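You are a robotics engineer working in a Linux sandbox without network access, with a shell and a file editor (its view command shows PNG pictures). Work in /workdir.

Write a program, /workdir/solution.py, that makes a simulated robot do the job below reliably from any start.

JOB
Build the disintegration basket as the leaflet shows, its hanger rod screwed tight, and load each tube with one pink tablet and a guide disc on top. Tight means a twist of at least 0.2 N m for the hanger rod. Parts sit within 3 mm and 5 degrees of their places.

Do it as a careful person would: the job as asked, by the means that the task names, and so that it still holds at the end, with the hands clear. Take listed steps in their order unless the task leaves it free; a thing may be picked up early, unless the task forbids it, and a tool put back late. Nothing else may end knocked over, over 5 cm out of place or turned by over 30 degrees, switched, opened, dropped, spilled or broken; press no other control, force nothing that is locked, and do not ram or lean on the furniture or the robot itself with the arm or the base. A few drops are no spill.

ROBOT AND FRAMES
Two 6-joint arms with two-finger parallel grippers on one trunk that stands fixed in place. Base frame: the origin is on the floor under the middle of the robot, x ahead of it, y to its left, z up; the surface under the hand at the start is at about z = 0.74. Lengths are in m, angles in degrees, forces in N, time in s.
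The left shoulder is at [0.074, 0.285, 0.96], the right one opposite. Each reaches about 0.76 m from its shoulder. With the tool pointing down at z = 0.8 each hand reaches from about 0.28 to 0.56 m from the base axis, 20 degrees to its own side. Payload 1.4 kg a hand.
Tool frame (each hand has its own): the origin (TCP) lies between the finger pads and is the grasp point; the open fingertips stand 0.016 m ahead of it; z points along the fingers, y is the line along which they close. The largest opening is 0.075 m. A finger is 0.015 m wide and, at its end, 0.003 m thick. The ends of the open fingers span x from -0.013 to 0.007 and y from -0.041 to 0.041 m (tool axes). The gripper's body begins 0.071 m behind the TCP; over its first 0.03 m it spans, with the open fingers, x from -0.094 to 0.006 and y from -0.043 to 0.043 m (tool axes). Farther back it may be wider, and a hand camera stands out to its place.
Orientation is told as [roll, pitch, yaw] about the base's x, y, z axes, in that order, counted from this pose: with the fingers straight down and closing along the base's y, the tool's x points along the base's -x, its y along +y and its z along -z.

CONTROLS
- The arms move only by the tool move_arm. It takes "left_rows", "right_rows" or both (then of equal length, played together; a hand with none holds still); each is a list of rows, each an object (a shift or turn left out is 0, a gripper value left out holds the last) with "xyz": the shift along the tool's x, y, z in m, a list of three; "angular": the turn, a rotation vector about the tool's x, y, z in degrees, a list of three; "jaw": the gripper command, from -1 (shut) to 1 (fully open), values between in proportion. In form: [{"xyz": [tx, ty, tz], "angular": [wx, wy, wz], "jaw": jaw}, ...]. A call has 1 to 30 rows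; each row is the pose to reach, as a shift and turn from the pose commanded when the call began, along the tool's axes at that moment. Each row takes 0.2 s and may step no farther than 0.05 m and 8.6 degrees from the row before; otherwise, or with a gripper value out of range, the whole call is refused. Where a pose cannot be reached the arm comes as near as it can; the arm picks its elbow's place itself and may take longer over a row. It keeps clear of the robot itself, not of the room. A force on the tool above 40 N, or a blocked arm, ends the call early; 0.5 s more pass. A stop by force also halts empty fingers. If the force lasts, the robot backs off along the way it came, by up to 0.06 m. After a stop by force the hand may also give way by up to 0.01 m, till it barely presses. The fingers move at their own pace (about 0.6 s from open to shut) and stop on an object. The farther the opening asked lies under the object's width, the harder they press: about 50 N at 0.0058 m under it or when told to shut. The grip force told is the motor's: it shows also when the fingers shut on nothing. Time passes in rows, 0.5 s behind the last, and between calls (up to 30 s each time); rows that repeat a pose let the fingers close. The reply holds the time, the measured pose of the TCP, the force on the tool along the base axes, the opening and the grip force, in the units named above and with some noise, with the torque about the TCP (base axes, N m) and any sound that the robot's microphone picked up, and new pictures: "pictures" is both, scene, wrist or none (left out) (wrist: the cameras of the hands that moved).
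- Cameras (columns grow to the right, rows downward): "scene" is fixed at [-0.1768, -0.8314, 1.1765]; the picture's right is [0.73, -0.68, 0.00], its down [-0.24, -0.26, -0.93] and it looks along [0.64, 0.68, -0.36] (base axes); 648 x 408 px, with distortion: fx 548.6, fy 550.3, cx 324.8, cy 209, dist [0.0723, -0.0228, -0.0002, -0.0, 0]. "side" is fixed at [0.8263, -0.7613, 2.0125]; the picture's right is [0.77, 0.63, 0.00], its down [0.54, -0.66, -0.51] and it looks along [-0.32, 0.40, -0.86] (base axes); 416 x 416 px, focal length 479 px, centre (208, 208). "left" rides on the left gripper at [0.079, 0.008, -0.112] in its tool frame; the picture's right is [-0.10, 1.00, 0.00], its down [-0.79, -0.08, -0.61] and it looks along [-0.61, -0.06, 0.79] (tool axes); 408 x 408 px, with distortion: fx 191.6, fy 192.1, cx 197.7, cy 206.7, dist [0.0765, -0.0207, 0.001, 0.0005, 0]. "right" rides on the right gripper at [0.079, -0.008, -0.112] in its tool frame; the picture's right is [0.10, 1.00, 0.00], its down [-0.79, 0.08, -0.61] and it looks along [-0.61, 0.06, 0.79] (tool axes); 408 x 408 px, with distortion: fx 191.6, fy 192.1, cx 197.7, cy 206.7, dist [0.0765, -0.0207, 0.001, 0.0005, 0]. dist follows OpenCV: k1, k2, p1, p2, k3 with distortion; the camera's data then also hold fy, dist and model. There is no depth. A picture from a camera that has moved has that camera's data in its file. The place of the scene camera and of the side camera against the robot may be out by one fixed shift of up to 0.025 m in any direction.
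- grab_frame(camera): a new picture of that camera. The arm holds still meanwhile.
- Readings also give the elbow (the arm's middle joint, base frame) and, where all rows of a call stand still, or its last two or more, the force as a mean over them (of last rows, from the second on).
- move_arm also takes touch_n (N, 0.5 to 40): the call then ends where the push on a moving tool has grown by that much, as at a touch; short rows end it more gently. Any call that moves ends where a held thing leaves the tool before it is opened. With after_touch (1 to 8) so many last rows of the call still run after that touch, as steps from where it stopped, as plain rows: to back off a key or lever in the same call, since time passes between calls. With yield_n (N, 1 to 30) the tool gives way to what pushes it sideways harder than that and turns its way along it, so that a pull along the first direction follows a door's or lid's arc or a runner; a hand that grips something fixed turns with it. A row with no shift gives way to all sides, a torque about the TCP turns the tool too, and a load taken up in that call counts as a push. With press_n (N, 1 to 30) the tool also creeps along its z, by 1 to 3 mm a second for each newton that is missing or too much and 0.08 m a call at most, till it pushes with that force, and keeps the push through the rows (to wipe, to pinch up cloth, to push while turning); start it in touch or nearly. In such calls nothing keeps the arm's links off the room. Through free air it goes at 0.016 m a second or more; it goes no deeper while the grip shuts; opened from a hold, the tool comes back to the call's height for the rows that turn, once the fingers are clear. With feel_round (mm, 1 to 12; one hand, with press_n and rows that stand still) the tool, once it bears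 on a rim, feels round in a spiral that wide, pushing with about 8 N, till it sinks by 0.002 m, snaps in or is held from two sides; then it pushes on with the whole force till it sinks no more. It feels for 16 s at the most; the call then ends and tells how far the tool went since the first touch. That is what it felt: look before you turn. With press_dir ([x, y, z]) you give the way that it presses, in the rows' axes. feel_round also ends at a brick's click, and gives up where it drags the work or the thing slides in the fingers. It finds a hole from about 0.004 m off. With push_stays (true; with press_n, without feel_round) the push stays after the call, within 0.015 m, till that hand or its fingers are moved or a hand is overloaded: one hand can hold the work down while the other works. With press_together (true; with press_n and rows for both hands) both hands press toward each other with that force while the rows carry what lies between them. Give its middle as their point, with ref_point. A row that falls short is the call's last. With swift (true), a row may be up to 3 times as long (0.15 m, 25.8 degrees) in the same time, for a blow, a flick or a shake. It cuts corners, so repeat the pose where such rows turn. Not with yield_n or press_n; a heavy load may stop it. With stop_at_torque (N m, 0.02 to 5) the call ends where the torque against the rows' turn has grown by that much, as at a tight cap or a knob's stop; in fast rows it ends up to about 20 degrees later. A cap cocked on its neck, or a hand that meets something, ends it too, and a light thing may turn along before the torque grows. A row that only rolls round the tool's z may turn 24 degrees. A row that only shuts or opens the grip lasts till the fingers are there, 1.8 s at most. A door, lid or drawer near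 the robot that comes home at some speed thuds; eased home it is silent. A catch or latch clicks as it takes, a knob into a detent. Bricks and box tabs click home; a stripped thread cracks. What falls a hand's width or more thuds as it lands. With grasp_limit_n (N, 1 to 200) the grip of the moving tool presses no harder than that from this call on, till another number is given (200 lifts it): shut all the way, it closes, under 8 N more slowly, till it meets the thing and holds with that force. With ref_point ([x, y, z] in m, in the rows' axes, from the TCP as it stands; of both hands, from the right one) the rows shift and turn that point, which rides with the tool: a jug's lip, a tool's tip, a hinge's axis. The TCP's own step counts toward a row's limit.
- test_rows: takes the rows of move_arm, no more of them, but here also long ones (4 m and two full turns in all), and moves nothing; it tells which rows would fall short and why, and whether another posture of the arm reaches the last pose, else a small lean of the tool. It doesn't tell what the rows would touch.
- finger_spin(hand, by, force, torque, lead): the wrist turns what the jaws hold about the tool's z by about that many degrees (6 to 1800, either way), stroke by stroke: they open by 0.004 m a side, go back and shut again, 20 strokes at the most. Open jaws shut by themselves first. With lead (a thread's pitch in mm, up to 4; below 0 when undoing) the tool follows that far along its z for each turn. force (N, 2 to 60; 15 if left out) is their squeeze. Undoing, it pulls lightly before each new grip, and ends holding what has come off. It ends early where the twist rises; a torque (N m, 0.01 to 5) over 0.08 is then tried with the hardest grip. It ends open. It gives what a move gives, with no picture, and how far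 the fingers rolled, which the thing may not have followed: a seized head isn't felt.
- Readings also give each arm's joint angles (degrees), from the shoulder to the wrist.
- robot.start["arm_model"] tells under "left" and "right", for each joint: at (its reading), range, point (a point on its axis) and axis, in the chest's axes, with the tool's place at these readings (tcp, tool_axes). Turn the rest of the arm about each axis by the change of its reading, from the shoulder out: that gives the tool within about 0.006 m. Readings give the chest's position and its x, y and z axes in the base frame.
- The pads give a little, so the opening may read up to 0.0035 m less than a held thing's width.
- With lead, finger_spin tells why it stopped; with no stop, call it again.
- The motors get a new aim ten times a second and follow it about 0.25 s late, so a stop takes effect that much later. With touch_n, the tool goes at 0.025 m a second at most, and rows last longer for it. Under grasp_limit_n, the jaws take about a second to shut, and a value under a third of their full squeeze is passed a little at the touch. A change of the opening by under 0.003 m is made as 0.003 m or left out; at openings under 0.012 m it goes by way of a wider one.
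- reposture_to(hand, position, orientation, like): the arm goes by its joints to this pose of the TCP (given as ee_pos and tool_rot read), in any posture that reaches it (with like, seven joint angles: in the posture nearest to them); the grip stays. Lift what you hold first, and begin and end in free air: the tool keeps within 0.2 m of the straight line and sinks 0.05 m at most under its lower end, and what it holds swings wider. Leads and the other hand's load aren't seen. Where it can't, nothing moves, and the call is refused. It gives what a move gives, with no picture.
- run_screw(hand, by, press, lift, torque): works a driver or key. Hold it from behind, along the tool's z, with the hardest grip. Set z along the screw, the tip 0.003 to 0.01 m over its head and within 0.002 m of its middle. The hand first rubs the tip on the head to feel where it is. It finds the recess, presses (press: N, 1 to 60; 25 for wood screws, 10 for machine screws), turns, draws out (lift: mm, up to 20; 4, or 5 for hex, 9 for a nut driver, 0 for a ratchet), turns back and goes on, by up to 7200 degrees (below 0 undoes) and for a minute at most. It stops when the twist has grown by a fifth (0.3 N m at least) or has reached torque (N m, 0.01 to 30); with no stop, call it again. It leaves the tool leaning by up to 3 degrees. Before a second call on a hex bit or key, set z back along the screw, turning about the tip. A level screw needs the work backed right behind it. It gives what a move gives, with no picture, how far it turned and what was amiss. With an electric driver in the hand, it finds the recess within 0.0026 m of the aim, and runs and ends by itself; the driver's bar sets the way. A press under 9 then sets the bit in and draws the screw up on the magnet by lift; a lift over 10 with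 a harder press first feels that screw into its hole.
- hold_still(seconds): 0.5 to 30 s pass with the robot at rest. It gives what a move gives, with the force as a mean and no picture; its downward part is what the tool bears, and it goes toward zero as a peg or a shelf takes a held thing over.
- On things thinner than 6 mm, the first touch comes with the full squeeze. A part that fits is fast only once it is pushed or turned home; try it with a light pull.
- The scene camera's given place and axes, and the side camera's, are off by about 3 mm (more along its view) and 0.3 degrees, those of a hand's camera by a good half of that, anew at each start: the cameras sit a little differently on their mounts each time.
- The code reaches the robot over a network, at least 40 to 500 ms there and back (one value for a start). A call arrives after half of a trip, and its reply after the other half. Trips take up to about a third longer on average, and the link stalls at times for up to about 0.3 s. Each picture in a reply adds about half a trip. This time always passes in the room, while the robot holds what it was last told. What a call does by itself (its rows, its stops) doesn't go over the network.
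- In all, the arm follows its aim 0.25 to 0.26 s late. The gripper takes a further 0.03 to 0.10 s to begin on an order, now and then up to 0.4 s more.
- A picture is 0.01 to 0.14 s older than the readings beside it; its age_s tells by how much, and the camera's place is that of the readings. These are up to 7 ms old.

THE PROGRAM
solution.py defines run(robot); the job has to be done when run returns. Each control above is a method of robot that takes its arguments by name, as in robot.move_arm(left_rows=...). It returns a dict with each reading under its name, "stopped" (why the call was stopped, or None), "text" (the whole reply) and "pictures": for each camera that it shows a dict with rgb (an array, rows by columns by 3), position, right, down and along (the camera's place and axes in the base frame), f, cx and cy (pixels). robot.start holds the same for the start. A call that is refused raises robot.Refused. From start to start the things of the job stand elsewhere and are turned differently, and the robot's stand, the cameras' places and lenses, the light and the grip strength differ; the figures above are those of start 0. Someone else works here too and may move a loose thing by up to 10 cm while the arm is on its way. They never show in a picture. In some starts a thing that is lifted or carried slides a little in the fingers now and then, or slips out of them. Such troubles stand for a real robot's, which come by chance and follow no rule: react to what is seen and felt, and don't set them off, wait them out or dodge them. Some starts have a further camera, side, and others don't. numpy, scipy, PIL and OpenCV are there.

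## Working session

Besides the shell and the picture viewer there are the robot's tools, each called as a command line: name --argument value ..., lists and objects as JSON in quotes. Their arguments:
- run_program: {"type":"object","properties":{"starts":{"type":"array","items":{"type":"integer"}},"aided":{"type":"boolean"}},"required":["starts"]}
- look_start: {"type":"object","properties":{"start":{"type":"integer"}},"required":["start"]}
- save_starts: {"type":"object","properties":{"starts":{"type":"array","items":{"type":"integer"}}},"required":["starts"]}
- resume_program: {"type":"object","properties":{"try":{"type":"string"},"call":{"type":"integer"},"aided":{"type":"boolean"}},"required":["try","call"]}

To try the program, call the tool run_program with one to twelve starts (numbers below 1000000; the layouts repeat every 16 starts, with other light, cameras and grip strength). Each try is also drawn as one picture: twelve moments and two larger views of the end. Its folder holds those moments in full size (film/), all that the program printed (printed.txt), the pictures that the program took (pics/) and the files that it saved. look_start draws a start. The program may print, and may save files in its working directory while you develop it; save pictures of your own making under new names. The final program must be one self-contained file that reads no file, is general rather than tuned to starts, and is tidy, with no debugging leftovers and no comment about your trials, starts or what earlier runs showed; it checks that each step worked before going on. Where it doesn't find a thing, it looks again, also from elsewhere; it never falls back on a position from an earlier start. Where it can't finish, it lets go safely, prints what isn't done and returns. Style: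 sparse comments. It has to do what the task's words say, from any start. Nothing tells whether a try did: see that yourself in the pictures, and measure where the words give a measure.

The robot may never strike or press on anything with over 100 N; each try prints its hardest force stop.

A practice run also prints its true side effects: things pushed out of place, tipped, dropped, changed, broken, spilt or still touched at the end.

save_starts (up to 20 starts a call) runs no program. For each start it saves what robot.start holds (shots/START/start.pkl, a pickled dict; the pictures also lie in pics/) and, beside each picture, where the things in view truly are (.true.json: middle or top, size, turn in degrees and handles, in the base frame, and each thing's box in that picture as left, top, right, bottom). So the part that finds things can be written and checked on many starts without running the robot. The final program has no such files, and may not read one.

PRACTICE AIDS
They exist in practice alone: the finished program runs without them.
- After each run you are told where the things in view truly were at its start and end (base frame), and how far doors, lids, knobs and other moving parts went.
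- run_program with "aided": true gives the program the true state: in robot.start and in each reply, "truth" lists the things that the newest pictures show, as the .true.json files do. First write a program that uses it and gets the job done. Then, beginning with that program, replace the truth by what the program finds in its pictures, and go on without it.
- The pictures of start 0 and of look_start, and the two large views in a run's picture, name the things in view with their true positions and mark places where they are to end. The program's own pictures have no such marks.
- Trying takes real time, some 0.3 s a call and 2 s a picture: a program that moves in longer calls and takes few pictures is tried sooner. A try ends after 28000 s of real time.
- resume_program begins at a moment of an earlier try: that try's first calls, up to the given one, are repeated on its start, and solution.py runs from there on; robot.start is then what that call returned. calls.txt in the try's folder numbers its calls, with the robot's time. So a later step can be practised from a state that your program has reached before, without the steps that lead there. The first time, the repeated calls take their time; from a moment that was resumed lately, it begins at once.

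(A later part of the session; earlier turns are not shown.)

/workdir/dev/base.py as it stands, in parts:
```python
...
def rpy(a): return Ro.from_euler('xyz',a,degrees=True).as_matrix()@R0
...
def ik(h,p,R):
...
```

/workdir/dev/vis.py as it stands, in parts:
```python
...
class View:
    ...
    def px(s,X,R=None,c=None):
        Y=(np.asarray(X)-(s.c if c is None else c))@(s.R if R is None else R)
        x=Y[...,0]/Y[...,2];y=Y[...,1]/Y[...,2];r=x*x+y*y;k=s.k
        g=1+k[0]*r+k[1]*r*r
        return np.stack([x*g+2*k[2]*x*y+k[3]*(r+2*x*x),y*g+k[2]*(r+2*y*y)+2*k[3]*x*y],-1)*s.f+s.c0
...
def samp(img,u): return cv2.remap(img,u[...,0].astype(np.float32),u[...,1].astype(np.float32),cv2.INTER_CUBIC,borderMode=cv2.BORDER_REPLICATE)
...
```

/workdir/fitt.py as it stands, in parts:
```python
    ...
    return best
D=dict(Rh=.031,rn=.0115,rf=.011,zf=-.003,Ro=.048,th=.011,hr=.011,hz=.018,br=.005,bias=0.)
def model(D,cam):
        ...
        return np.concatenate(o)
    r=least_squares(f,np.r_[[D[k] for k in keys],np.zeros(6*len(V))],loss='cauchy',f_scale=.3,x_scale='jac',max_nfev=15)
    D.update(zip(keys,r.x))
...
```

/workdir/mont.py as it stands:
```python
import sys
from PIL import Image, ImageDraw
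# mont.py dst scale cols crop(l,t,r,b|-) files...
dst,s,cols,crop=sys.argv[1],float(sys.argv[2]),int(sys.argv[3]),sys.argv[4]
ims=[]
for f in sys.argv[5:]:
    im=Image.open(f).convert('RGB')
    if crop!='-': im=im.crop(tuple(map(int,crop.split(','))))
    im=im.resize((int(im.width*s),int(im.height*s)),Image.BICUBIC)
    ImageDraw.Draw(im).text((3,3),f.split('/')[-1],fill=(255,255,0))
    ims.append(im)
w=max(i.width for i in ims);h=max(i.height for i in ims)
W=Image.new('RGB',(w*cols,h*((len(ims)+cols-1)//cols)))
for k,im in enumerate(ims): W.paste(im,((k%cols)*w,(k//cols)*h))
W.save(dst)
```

View /workdir/v/a.png

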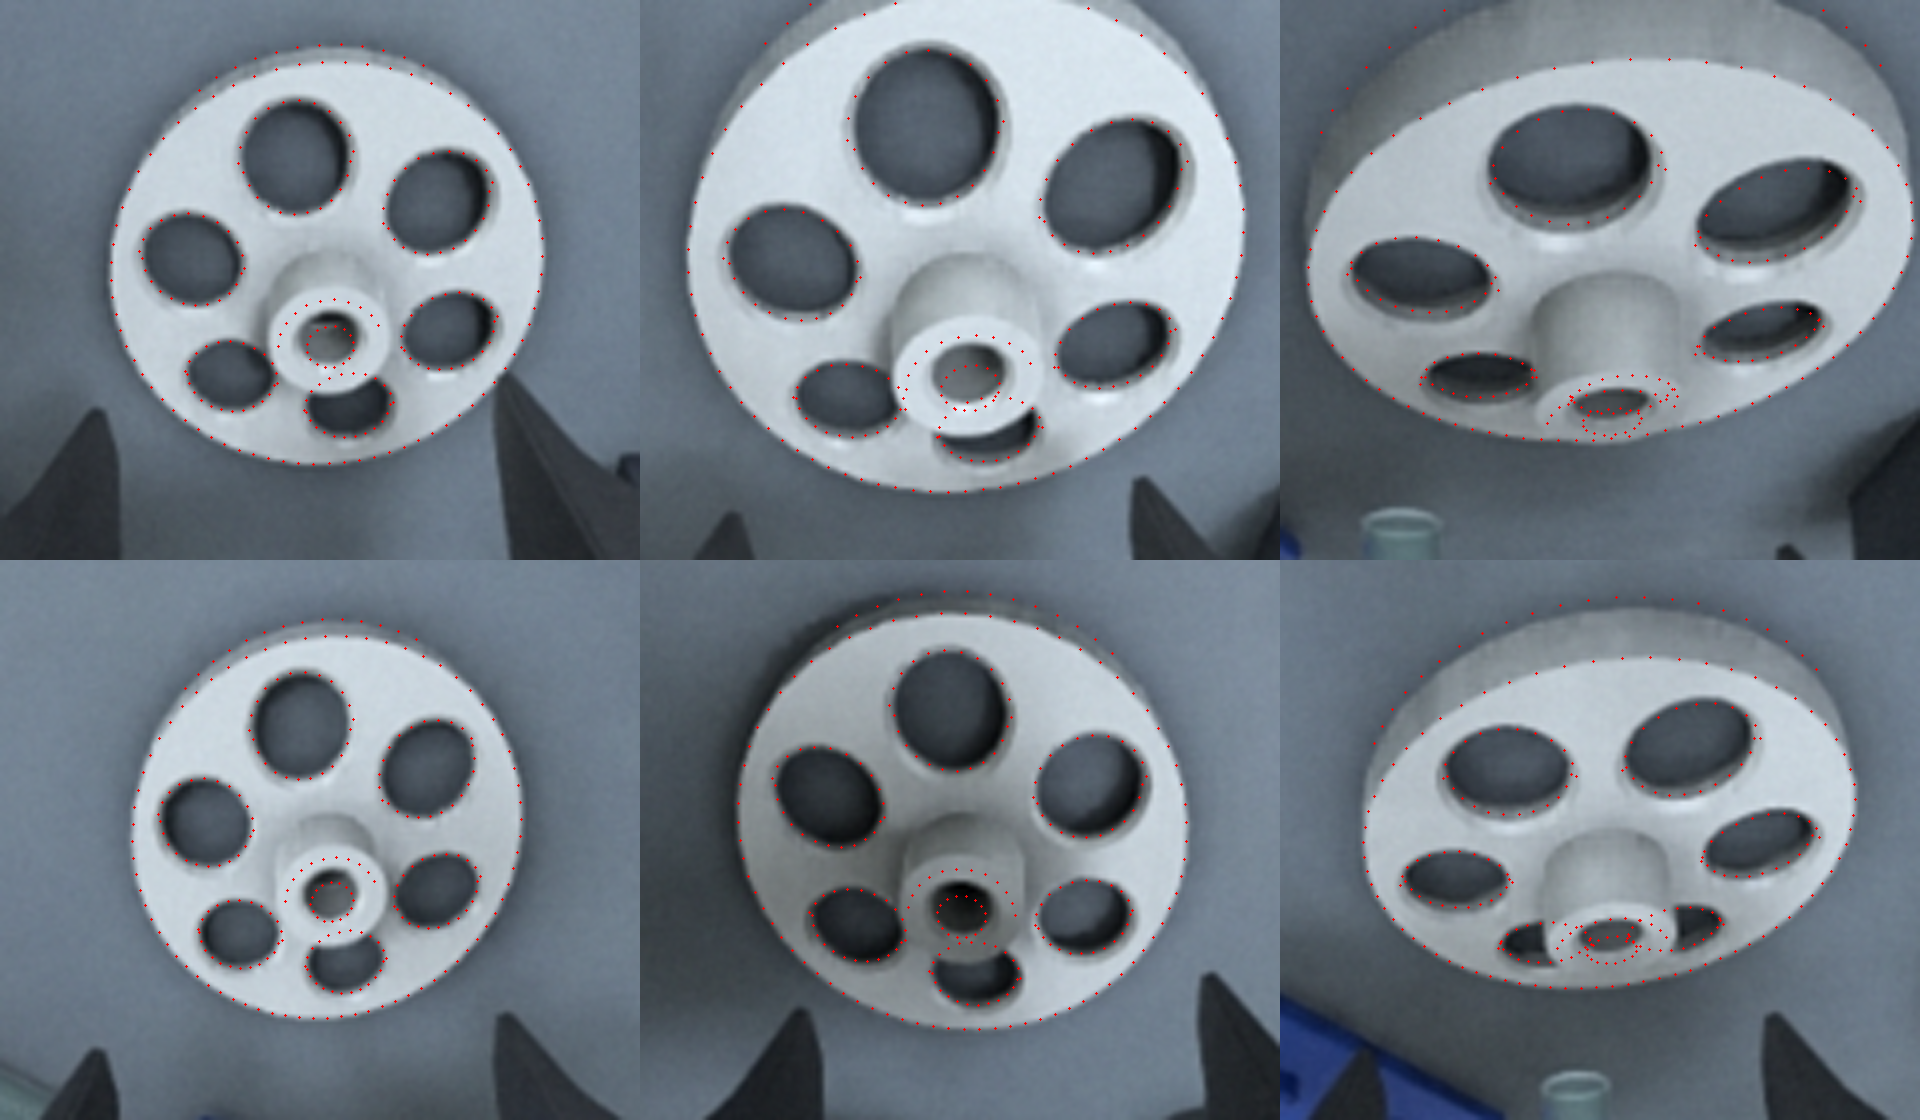

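```bash
cd /workdir; sed -i "s/x_scale='jac',max_nfev=15/x_scale=np.r_[[1e-3]*8,1,[.01,.01,.01,.001,.001,.001]*len(V)],max_nfev=60/; s/hr=.011,hz=.018,br=.005/hr=.013,hz=.016,br=.006/; s/th=.011/th=.009/" fitt.py; python fitt.py | tail -3
```

```text
{'Rh': 31.0, 'rn': 12.3, 'rf': 11.02, 'zf': -0.79, 'Ro': 47.33, 'th': 8.77, 'hr': 11.68, 'hz': 14.85, 'br': 7.07, 'bias': 742.41} [0.32, 0.14, 0.08, 0.16, 0.15, 0.33, 0.16]
{'Rh': 31.0, 'rn': 12.31, 'rf': 11.03, 'zf': -0.78, 'Ro': 47.33, 'th': 8.77, 'hr': 11.69, 'hz': 14.87, 'br': 7.07, 'bias': 748.43} [0.3, 0.13, 0.08, 0.15, 0.14, 0.35, 0.16]
{'Rh': 31.0, 'rn': 12.31, 'rf': 11.03, 'zf': -0.79, 'Ro': 47.33, 'th': 8.77, 'hr': 11.69, 'hz': 14.86, 'br': 7.06, 'bias': 741.64} [0.3, 0.13, 0.08, 0.16, 0.14, 0.35, 0.16]
```

View /workdir/v/a.png

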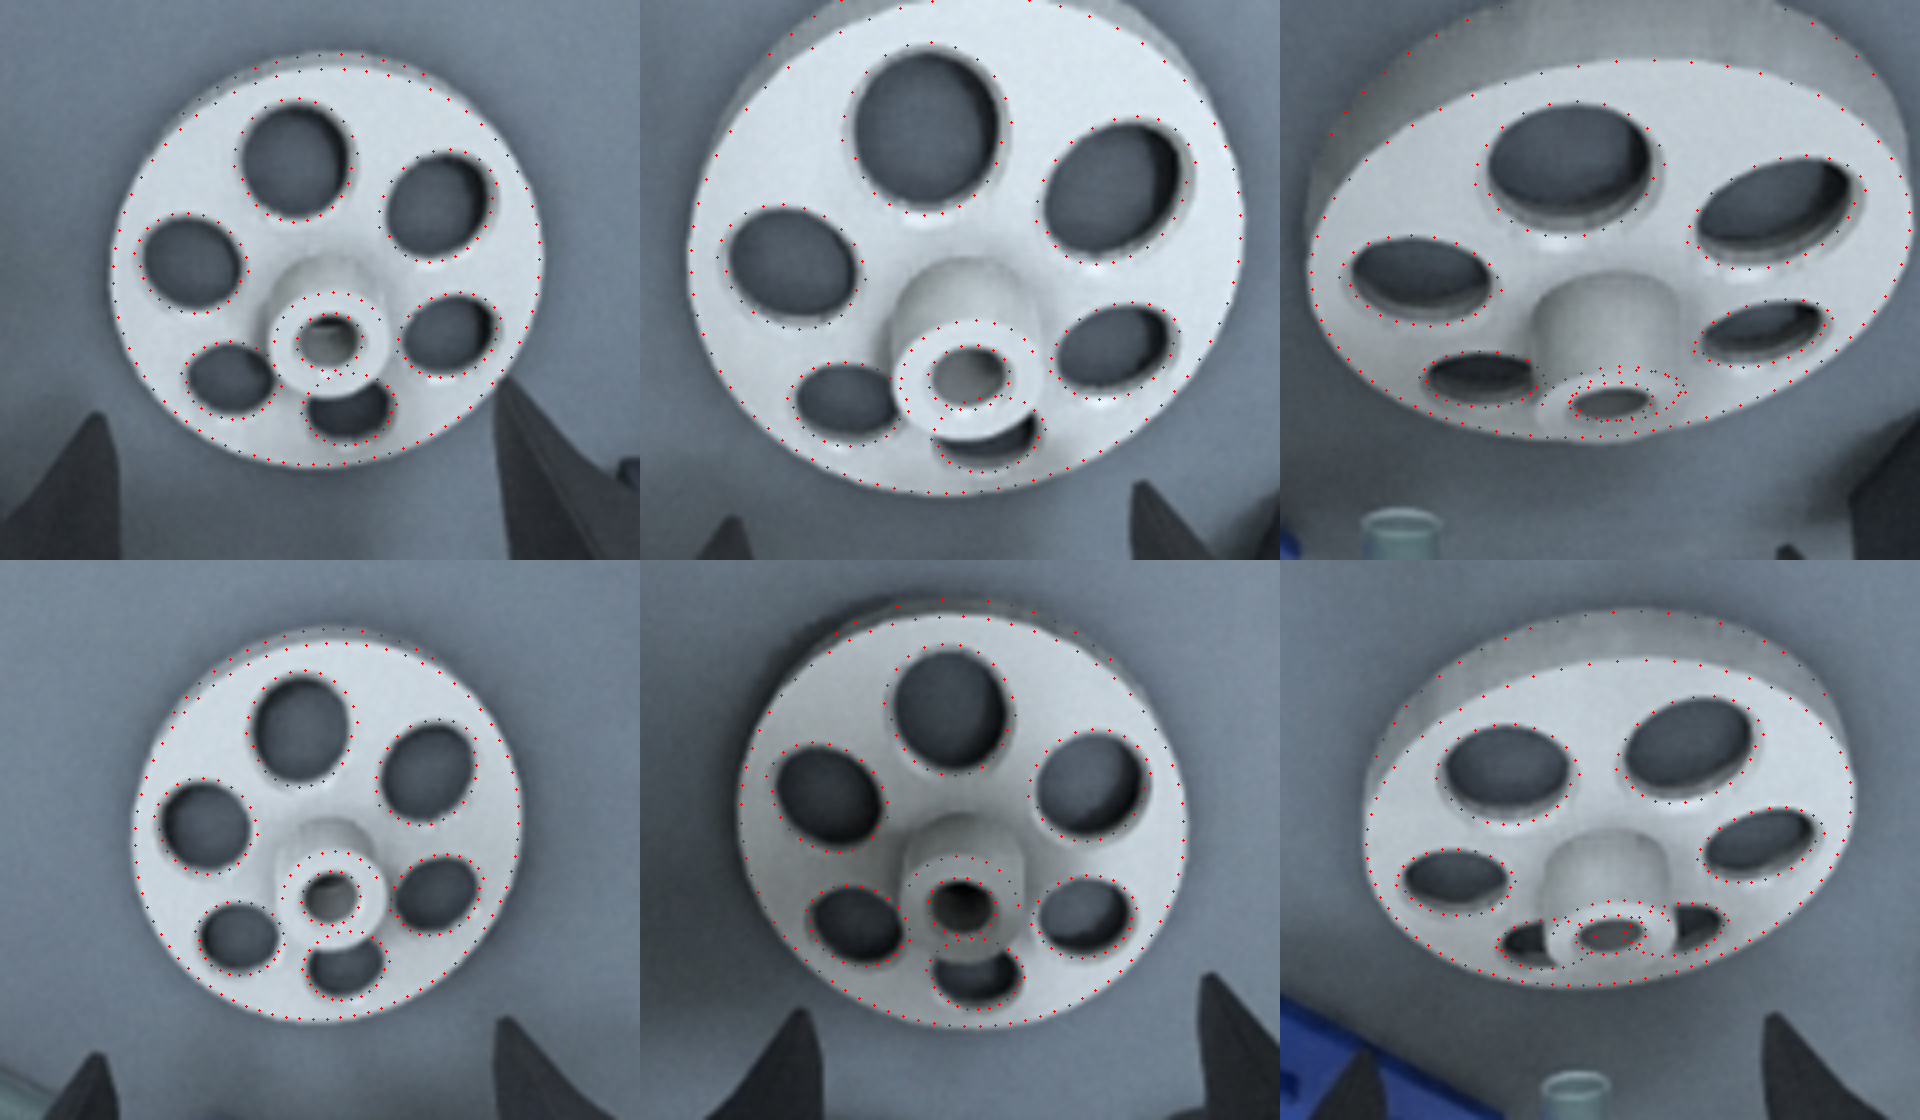

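```bash
cd /workdir
python - <<'E'
import json,glob,numpy as np,pickle
for s in range(16):
    T={}
    for f in glob.glob(f'shots/{s}/pics/*.true.json'):
        for t in json.load(open(f))['things']:
            T[(t['name'][:6],tuple(np.round(t['centre'],3)))]=t
    out={}
    for (n,c),t in T.items():
        rl=np.hypot(c[0]-.06,c[1]-.3);rr=np.hypot(c[0]-.06,c[1]+.3)
        out.setdefault(n,[]).append(('L' if rl<rr else 'R')+'%d'%(min(rl,rr)*1000)+('' if t['tilt'] in(0,180) else '*'))
    print(s,' | '.join(n[:4]+' '+' '.join(sorted(v)) for n,v in sorted(out.items())))
print(t)
E
```

```text
0 bask L407* L548 L573 L655 R316 R468 | guid R475 R477 R479 R482 R487 | pink R373 R389 R452 R520 R675
1 bask L343 L411 L468 L482 L577 R586 | guid R349 R352 R353 R360 R373 | pink L397 R208 R316 R471 R475
2 bask L304* L312 L321 L469 L611 R547 | guid R326 R327 R333 R347 R365 | pink R201 R416 R456 R483 R589
3 bask L306 L466 L488 L541 L550* R593 | guid R323 R325 R326 R334 R338 | pink L304 R400 R447 R465 R532
4 bask L302 L389 L493 L560 L561 L611 | guid L435 L461 L490 R472 R492 | pink L442* R323 R356 R401 R562
5 bask L445 L518 L692* L704* R376 R624 | guid R487 R487 R490 R491 R500 | pink R310 R317 R352 R356 R479*
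6 bask L310 L310 L395* L457 L613 L635 | guid R432 R439 R452 R468 R488 | pink L402 L404 R317 R360 R500
7 bask L346 L349 L356 L451 L530 L583 | guid R395 R411 R430 R454 R481 | pink L397 L588 R274 R349 R380
8 bask L385 L541 L605 L608 R382 R410 | guid R377 R379 R382 R391 R406 | pink L411 R264 R460 R550 R601
9 bask L400 L462* L567 L593 L610 R332 | guid R376 R378 R385 R397 R415 | pink R244 R412 R434 R511 R667
10 bask L262 L329 L446 L449 R336 R392 | guid R311 R311 R317 R319 R332 | pink R180 R299 R384 R403 R421
11 bask L428 L485 L536 L558 L624 R388 | guid R326 R326 R332 R344 R361 | pink R391 R410 R420 R431 R632
12 bask L353 L400 L490* L549 R302 R374 | guid R370 R374 R382 R396 R415 | pink R273 R299 R334 R446 R552
13 bask L371 L389* L397 L419* L592 L666 | guid R392 R412 R435 R463 R493 | pink L428 L431 L640 L669 R648
14 bask L368 L493 L508 L543 R385 R579 | guid R330 R334 R345 R362 R383 | pink L346 R229 R313 R426 R433
15 bask L532 L545 L615 L636 L755 R685 | guid R287 R311 R340 R373 R408 | pink L415 R310 R324 R470 R524
{'name': 'basket tube', 'centre': [0.586, 0.219, 0.779], 'size': [0.026, 0.026, 0.078], 'yaw': -37.0, 'tilt': 0, 'foot_top_z': [0.74, 0.817]}
```

```bash
cd /workdir; cat > fr.py <<'E'
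exec(open('dev/base.py').read())
import matplotlib
E
python - <<'E'
exec(open('dev/base.py').read())
np.set_printoptions(precision=2,suppress=True,linewidth=200)
import glob
for f in sorted(glob.glob('runs/*/log.pkl')):
    L=pickle.load(open(f,'rb'));print(f,len(L))
    for h in('left','right'):
        prev=None;D=[];E=[];Q=[]
        for l in L:
            if l.get('hand')!=h: continue
            qc=ik(h,*l['cmd'][h]);qr=ik(h,np.array(l['rep'][h+'_ee_pos']),rpy(l['rep'][h+'_tool_rot']))
            if qc is None or qr is None: continue
            if prev is not None: D.append(np.degrees(qr-prev));E.append(np.degrees(qc-qr));Q.append(qr)
            prev=qr
        if not D: continue
        D=np.array(D);E=np.array(E)
        for j in range(6):
            o=''
            for lo,hi in((-999,-5),(-5,-1),(-1,-.15),(.15,1),(1,5),(5,999)):
                m=(D[:,j]>lo)&(D[:,j]<=hi)
                o+=' | %2d %5.2f %4.2f'%(m.sum(),np.median(E[m,j]),1.48*np.median(abs(E[m,j]-np.median(E[m,j])))) if m.sum() else ' |'+' '*14
            print(h[0],j,o)
E
```

```text
runs/002_start0/log.pkl 18
l 0  |               |  1 -0.08 0.00 |               |               |               |              
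l 1  |               |  1 -0.57 0.00 |               |               |  1  0.17 0.00 |  1  0.68 0.00
l 2  |  2 -0.41 1.01 |               |               |               |               |  1  0.33 0.00
l 3  |  1 -0.31 0.00 |               |               |               |  1  0.68 0.00 |  1 -0.12 0.00
l 4  |               |               |               |  1  0.31 0.00 |               |              
l 5  |               |  1 -0.28 0.00 |               |               |               |              
r 0  |  2  7.03 0.06 |               |               |               |  1 12.70 0.00 |              
r 1  |  1 30.80 0.00 |               |               |               |               |  2 24.26 1.57
r 2  |  1 -42.59 0.00 |               |               |  1 -42.56 0.00 |               |  1 -46.63 0.00
r 3  |  2 17.56 3.23 |               |               |               |               |  1 18.11 0.00
r 4  |  2  3.18 4.93 |               |               |               |               |              
r 5  |  2  6.93 0.06 |               |               |               |  1 11.11 0.00 |              
runs/003_start0/log.pkl 160
r 0  |  3 -0.06 0.05 |  2 -0.09 0.06 | 14 -0.12 0.07 | 15  0.03 0.15 |  1  0.18 0.00 |  3  0.12 0.07
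r 1  |  4 -0.63 0.08 |  2  0.67 0.09 |  7 -0.36 0.46 | 11  0.22 0.28 |  3  0.08 0.01 |  7  0.31 0.16
r 2  |  5 -0.25 0.28 |  5 -0.09 0.18 | 36  0.22 0.32 | 30 -0.07 0.26 |  3 -0.60 0.24 |  5  0.30 0.18
r 3  | 10 -0.23 0.34 |  2 -0.32 0.39 | 25  0.16 0.18 | 27 -0.18 0.18 |  2 -0.02 0.16 |  6  0.21 0.11
r 4  |  2 -0.15 0.12 |  1 -0.38 0.00 | 15 -0.11 0.06 | 12  0.05 0.15 |  1  0.21 0.00 |  4  0.25 0.07
r 5  |  4 -0.21 0.03 |  1  0.06 0.00 |  9 -0.11 0.13 |  8  0.10 0.13 |               |  4  0.10 0.11
runs/004_start0/log.pkl 113
r 0  |               |               |  2 -0.03 0.16 |  3  0.19 0.04 |               |              
r 1  |               |  1 -0.70 0.00 | 12 -0.49 0.24 |  9 -0.06 0.47 |  2  0.13 0.03 |              
r 2  |  2  0.55 0.27 |  9  0.19 0.23 |  8  0.20 0.13 |  6  0.55 0.40 | 13  0.69 0.16 |  3  0.70 0.30
r 3  |  2 -0.65 0.51 | 13 -0.56 0.18 |  5 -0.37 0.26 |  5 -0.12 0.01 | 11 -0.04 0.11 |  1  0.01 0.00
r 4  |               |               |  2  0.19 0.02 |  2  0.05 0.04 |               |              
r 5  |               |               |  2 -0.12 0.28 |  2  0.06 0.09 |               |              
runs/005_start0/log.pkl 40
l 0  |               |  2 -0.22 0.00 |  7 -0.18 0.12 |  8  0.14 0.06 |               |  2  0.04 0.02
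l 1  |               | 11 -0.37 0.05 |               |  9  0.37 0.09 |  5  0.41 0.13 |  3  0.54 0.22
l 2  |  8 -0.40 0.24 |               |               |  7 -0.12 0.13 |  1  0.72 0.00 | 12  0.18 0.17
l 3  | 13 -0.33 0.25 |               |  8 -0.02 0.13 |               |  2  0.25 0.35 |  5  0.23 0.23
l 4  |               |  8 -0.18 0.03 |  6 -0.06 0.33 |  2  0.21 0.22 | 11  0.28 0.19 |              
l 5  |  8 -0.24 0.05 |  2 -0.16 0.08 |               |               |               | 13  0.22 0.12
r 0  |  5  0.00 0.04 |               |               |               |               |              
r 1  |               |               |               |               |  5  0.29 0.20 |              
r 2  |               |  5 -0.47 0.38 |               |               |               |              
r 3  |               |               |               |               |  5  0.38 0.22 |              
r 4  |               |               |               |  1 -0.15 0.00 |               |              
r 5  |  5 -0.07 0.05 |               |               |               |               |              
```

```bash
cd /workdir; python mont.py v/a.png 1 4 - runs/005_start0/pics/010_left.png runs/005_start0/pics/015_left.png shots/3/pics/000_right.png shots/7/pics/000_left.png  shots/9/pics/000_right.png shots/11/pics/000_left.png shots/13/pics/000_right.png shots/15/pics/000_left.png
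```

```text
(no output)
```

View /workdir/v/a.png

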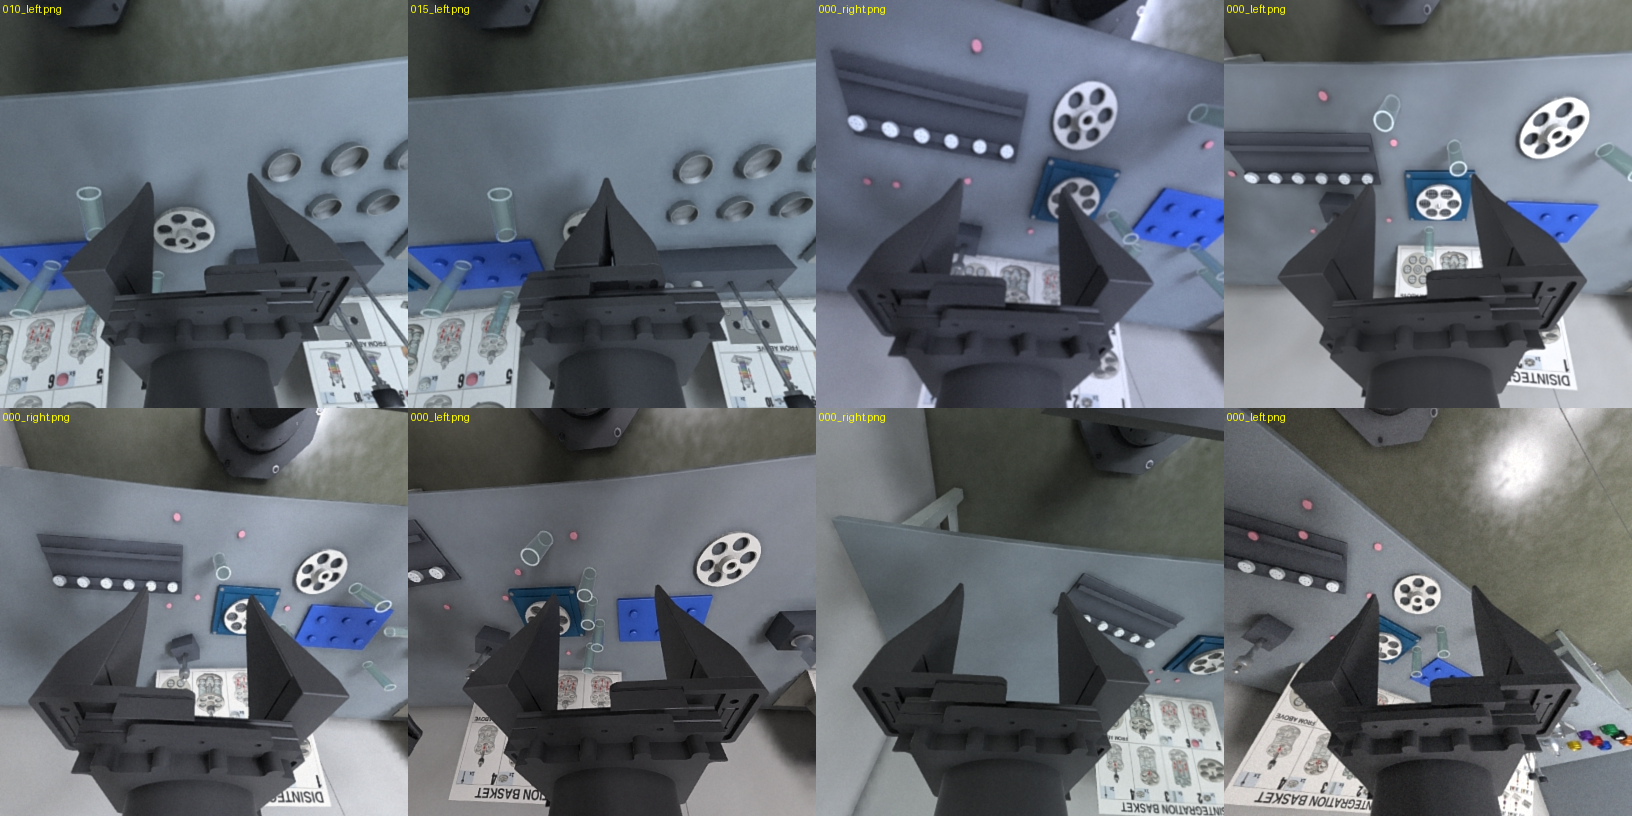

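```bash
cd /workdir; cat > fing.py <<'E'
exec(open('dev/base.py').read());exec(open('dev/vis.py').read())
L=[l for l in pickle.load(open('runs/005_start0/log.pkl','rb')) if l['tag']=='jaw' and l['rep'].get('pictures')]
ims=[];W=[];S=[]
th=np.radians(np.arange(30,62,.1));ty=np.arange(-.9,.9,.002)
for l in L:
    r=l['rep'];v=View(r['pictures']['left']);p,R=np.array(r['left_ee_pos']),rpy(r['left_tool_rot'])
    c=R.T@(v.c-p);v.R=R.T@v.R;v.c=c
    T,Y=np.meshgrid(th,ty,indexing='ij')
    im=samp(v.grey,v.px(c+np.stack([-np.sin(T),Y,np.cos(T)],-1)));ims.append(im);W.append(r['left_width'])
print(W,c)
th=np.radians(np.arange(28,66,.1))
out=[]
for l in L:
    r=l['rep'];v=View(r['pictures']['left']);p,R=np.array(r['left_ee_pos']),rpy(r['left_tool_rot'])
    v.R=R.T@v.R;v.c=c;T,Y=np.meshgrid(th,ty,indexing='ij')
    out.append(samp(v.grey,v.px(c+np.stack([-np.sin(T),Y,np.cos(T)],-1))))
cv2.imwrite('v/a.png',(np.vstack([out[0],out[2],out[4]])*1.8).clip(0,255).astype(np.uint8))
for i in range(0,len(th),10):
    rows=[]
    for im in out[:4]:
        a=im[i];m=a<78;idx=np.flatnonzero(np.diff(m*1))
        e=[ty[k]+.002*(78-a[k])/(a[k+1]-a[k]) for k in idx]
        rows.append(e)
    if all(len(e)>=4 for e in rows):
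        o=''
        for k,sg in((0,-1),(1,-1),(2,1),(3,1)):
            y=np.array([e[k] if len(e)==4 else np.nan for e in rows]);g=np.isfinite(y)
            if g.sum()<2: continue
            a,b=np.polyfit(np.array(W[:4])[g]/2*sg,y[g],1);rho=1/a
            o+=' | x %5.1f z %5.1f y %5.1f'%((c[0]-rho*np.sin(th[i]))*1e3,(c[2]+rho*np.cos(th[i]))*1e3,(b*rho+c[1])*1e3)
        print('%.1f'%np.degrees(th[i]),o)
for s in range(0,16,3):
    d=pickle.load(open(f'shots/{s}/start.pkl','rb'))
    for h in('left','right'):
        v=View(d['pictures'][h]);p,R=np.array(d[h+'_ee_pos']),rpy(d[h+'_tool_rot'])
        print(s,h,(R.T@(v.c-p)*1000).round(1),Ro.from_matrix(R.T@v.R).as_euler('ZYX',degrees=True).round(2),v.f,v.c0,d['chest position'],d[h+'_ee_pos'])
E
python fing.py
```

```text
[0.075, 0.056, 0.038, 0.019, 0.0] [ 0.079   0.0078 -0.113 ]
28.0 
29.0 
30.0 
31.0 
32.0  | x  10.3 z  -3.0 y  -2.9 | x  -1.2 z  15.3 y   0.9 | x  -4.0 z  19.8 y   1.6 | x   6.8 z   2.6 y   6.1
33.0  | x   8.7 z  -4.7 y  -4.6 | x  -7.0 z  19.5 y  -0.6 | x  -5.8 z  17.6 y   1.4 | x   7.2 z  -2.4 y   6.6
34.0  | x   8.7 z  -8.8 y  -5.5 | x  -8.4 z  16.7 y  -0.2 | x  -7.1 z  14.7 y   1.2 | x   7.4 z  -6.8 y   7.3
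35.0  | x   8.7 z -12.6 y  -6.4 | x -10.5 z  14.8 y  -0.2 | x  -9.7 z  13.8 y   1.4 | x   7.7 z -11.1 y   8.0
36.0  | x   8.9 z -16.5 y  -7.8 | x -12.9 z  13.6 y  -0.3 | x -11.5 z  11.5 y   1.4 | x   7.7 z -14.8 y   9.4
37.0  | x   8.5 z -19.4 y  -9.5 | x -35.1 z  38.4 y  -4.3 | x -17.2 z  14.7 y   1.8 | x   7.2 z -17.7 y  11.0
38.0 
39.0 
40.0 
41.0 
42.0 
43.0 
44.0 
45.0 
46.0 
47.0 
48.0 
49.0 
50.0 
51.0 
52.0 
53.0 
54.0 
55.0 
56.0 
57.0  | x  -3.3 z -59.5 y -24.6 | x  48.1 z -92.9 y  33.0 | x 121.6 z -140.7 y -23.3 | x -12.1 z -53.8 y  37.6
60.0 
63.0  | x -1007.6 z 440.7 y -582.8 | x 500.3 z -327.6 y -171.8 | x 564.4 z -360.3 y -268.6 | x 610.4 z -383.7 y -295.6
64.0  | x 34756.6 z -17026.4 y 19174.3 | x -10404.5 z 5000.2 y 2610.3 | x -15.4 z -66.9 y  23.4 | x  -4.9 z -72.0 y  20.8
0 left [  79.2    7.8 -113. ] [ 95.6   -0.06 -37.76] [191.6 192.1] [197.7 206.7] [0.0001, 0.0002, 0.9602] [0.2724, 0.0256, 0.9708]
0 right [  79.4   -8.4 -111.4] [ 84.45  -0.03 -37.74] [191.6 192.1] [197.7 206.7] [0.0001, 0.0002, 0.9602] [0.2964, -0.2612, 0.9704]
3 left [  78.7    7.6 -113. ] [ 95.58   0.04 -37.76] [191.6 192.1] [197.7 206.7] [-0.0, 0.0, 0.9599] [0.2657, 0.0608, 0.9713]
3 right [  78.9   -7.1 -111.6] [ 84.42  -0.01 -37.81] [191.6 192.1] [197.7 206.7] [-0.0, 0.0, 0.9599] [0.3442, -0.1963, 0.9694]
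6 left [  78.7    7.6 -113. ] [ 95.7   -0.01 -37.77] [191.6 192.1] [197.7 206.7] [0.0, 0.0, 0.9601] [0.3099, 0.1265, 0.9707]
6 right [  79.9   -7.3 -111.2] [ 84.48  -0.07 -37.8 ] [191.6 192.1] [197.7 206.7] [0.0, 0.0, 0.9601] [0.2695, -0.4545, 0.9685]
9 left [  79.1    7.6 -113.1] [ 95.59   0.1  -37.73] [191.6 192.1] [197.7 206.7] [-0.0, -0.0001, 0.96] [0.2869, 0.424, 0.9684]
9 right [  78.7   -6.9 -111.1] [ 84.39   0.08 -37.77] [191.6 192.1] [197.7 206.7] [-0.0, -0.0001, 0.96] [0.3167, -0.2357, 1.0254]
12 left [  78.7    7.8 -113.1] [ 95.62  -0.04 -37.69] [191.6 192.1] [197.7 206.7] [0.0, -0.0001, 0.9599] [0.273, 0.0202, 0.9713]
12 right [  79.5   -7.9 -111.2] [ 84.41  -0.06 -37.64] [191.6 192.1] [197.7 206.7] [0.0, -0.0001, 0.9599] [0.3032, -0.2521, 1.0306]
15 left [  78.9    7.8 -112.9] [ 95.56   0.05 -37.73] [191.6 192.1] [197.7 206.7] [0.0002, 0.0001, 0.96] [0.321, 0.093, 0.9692]
15 right [  79.1   -8.4 -111.8] [ 84.43   0.13 -37.74] [191.6 192.1] [197.7 206.7] [0.0002, 0.0001, 0.96] [0.2968, -0.1525, 1.0011]
```

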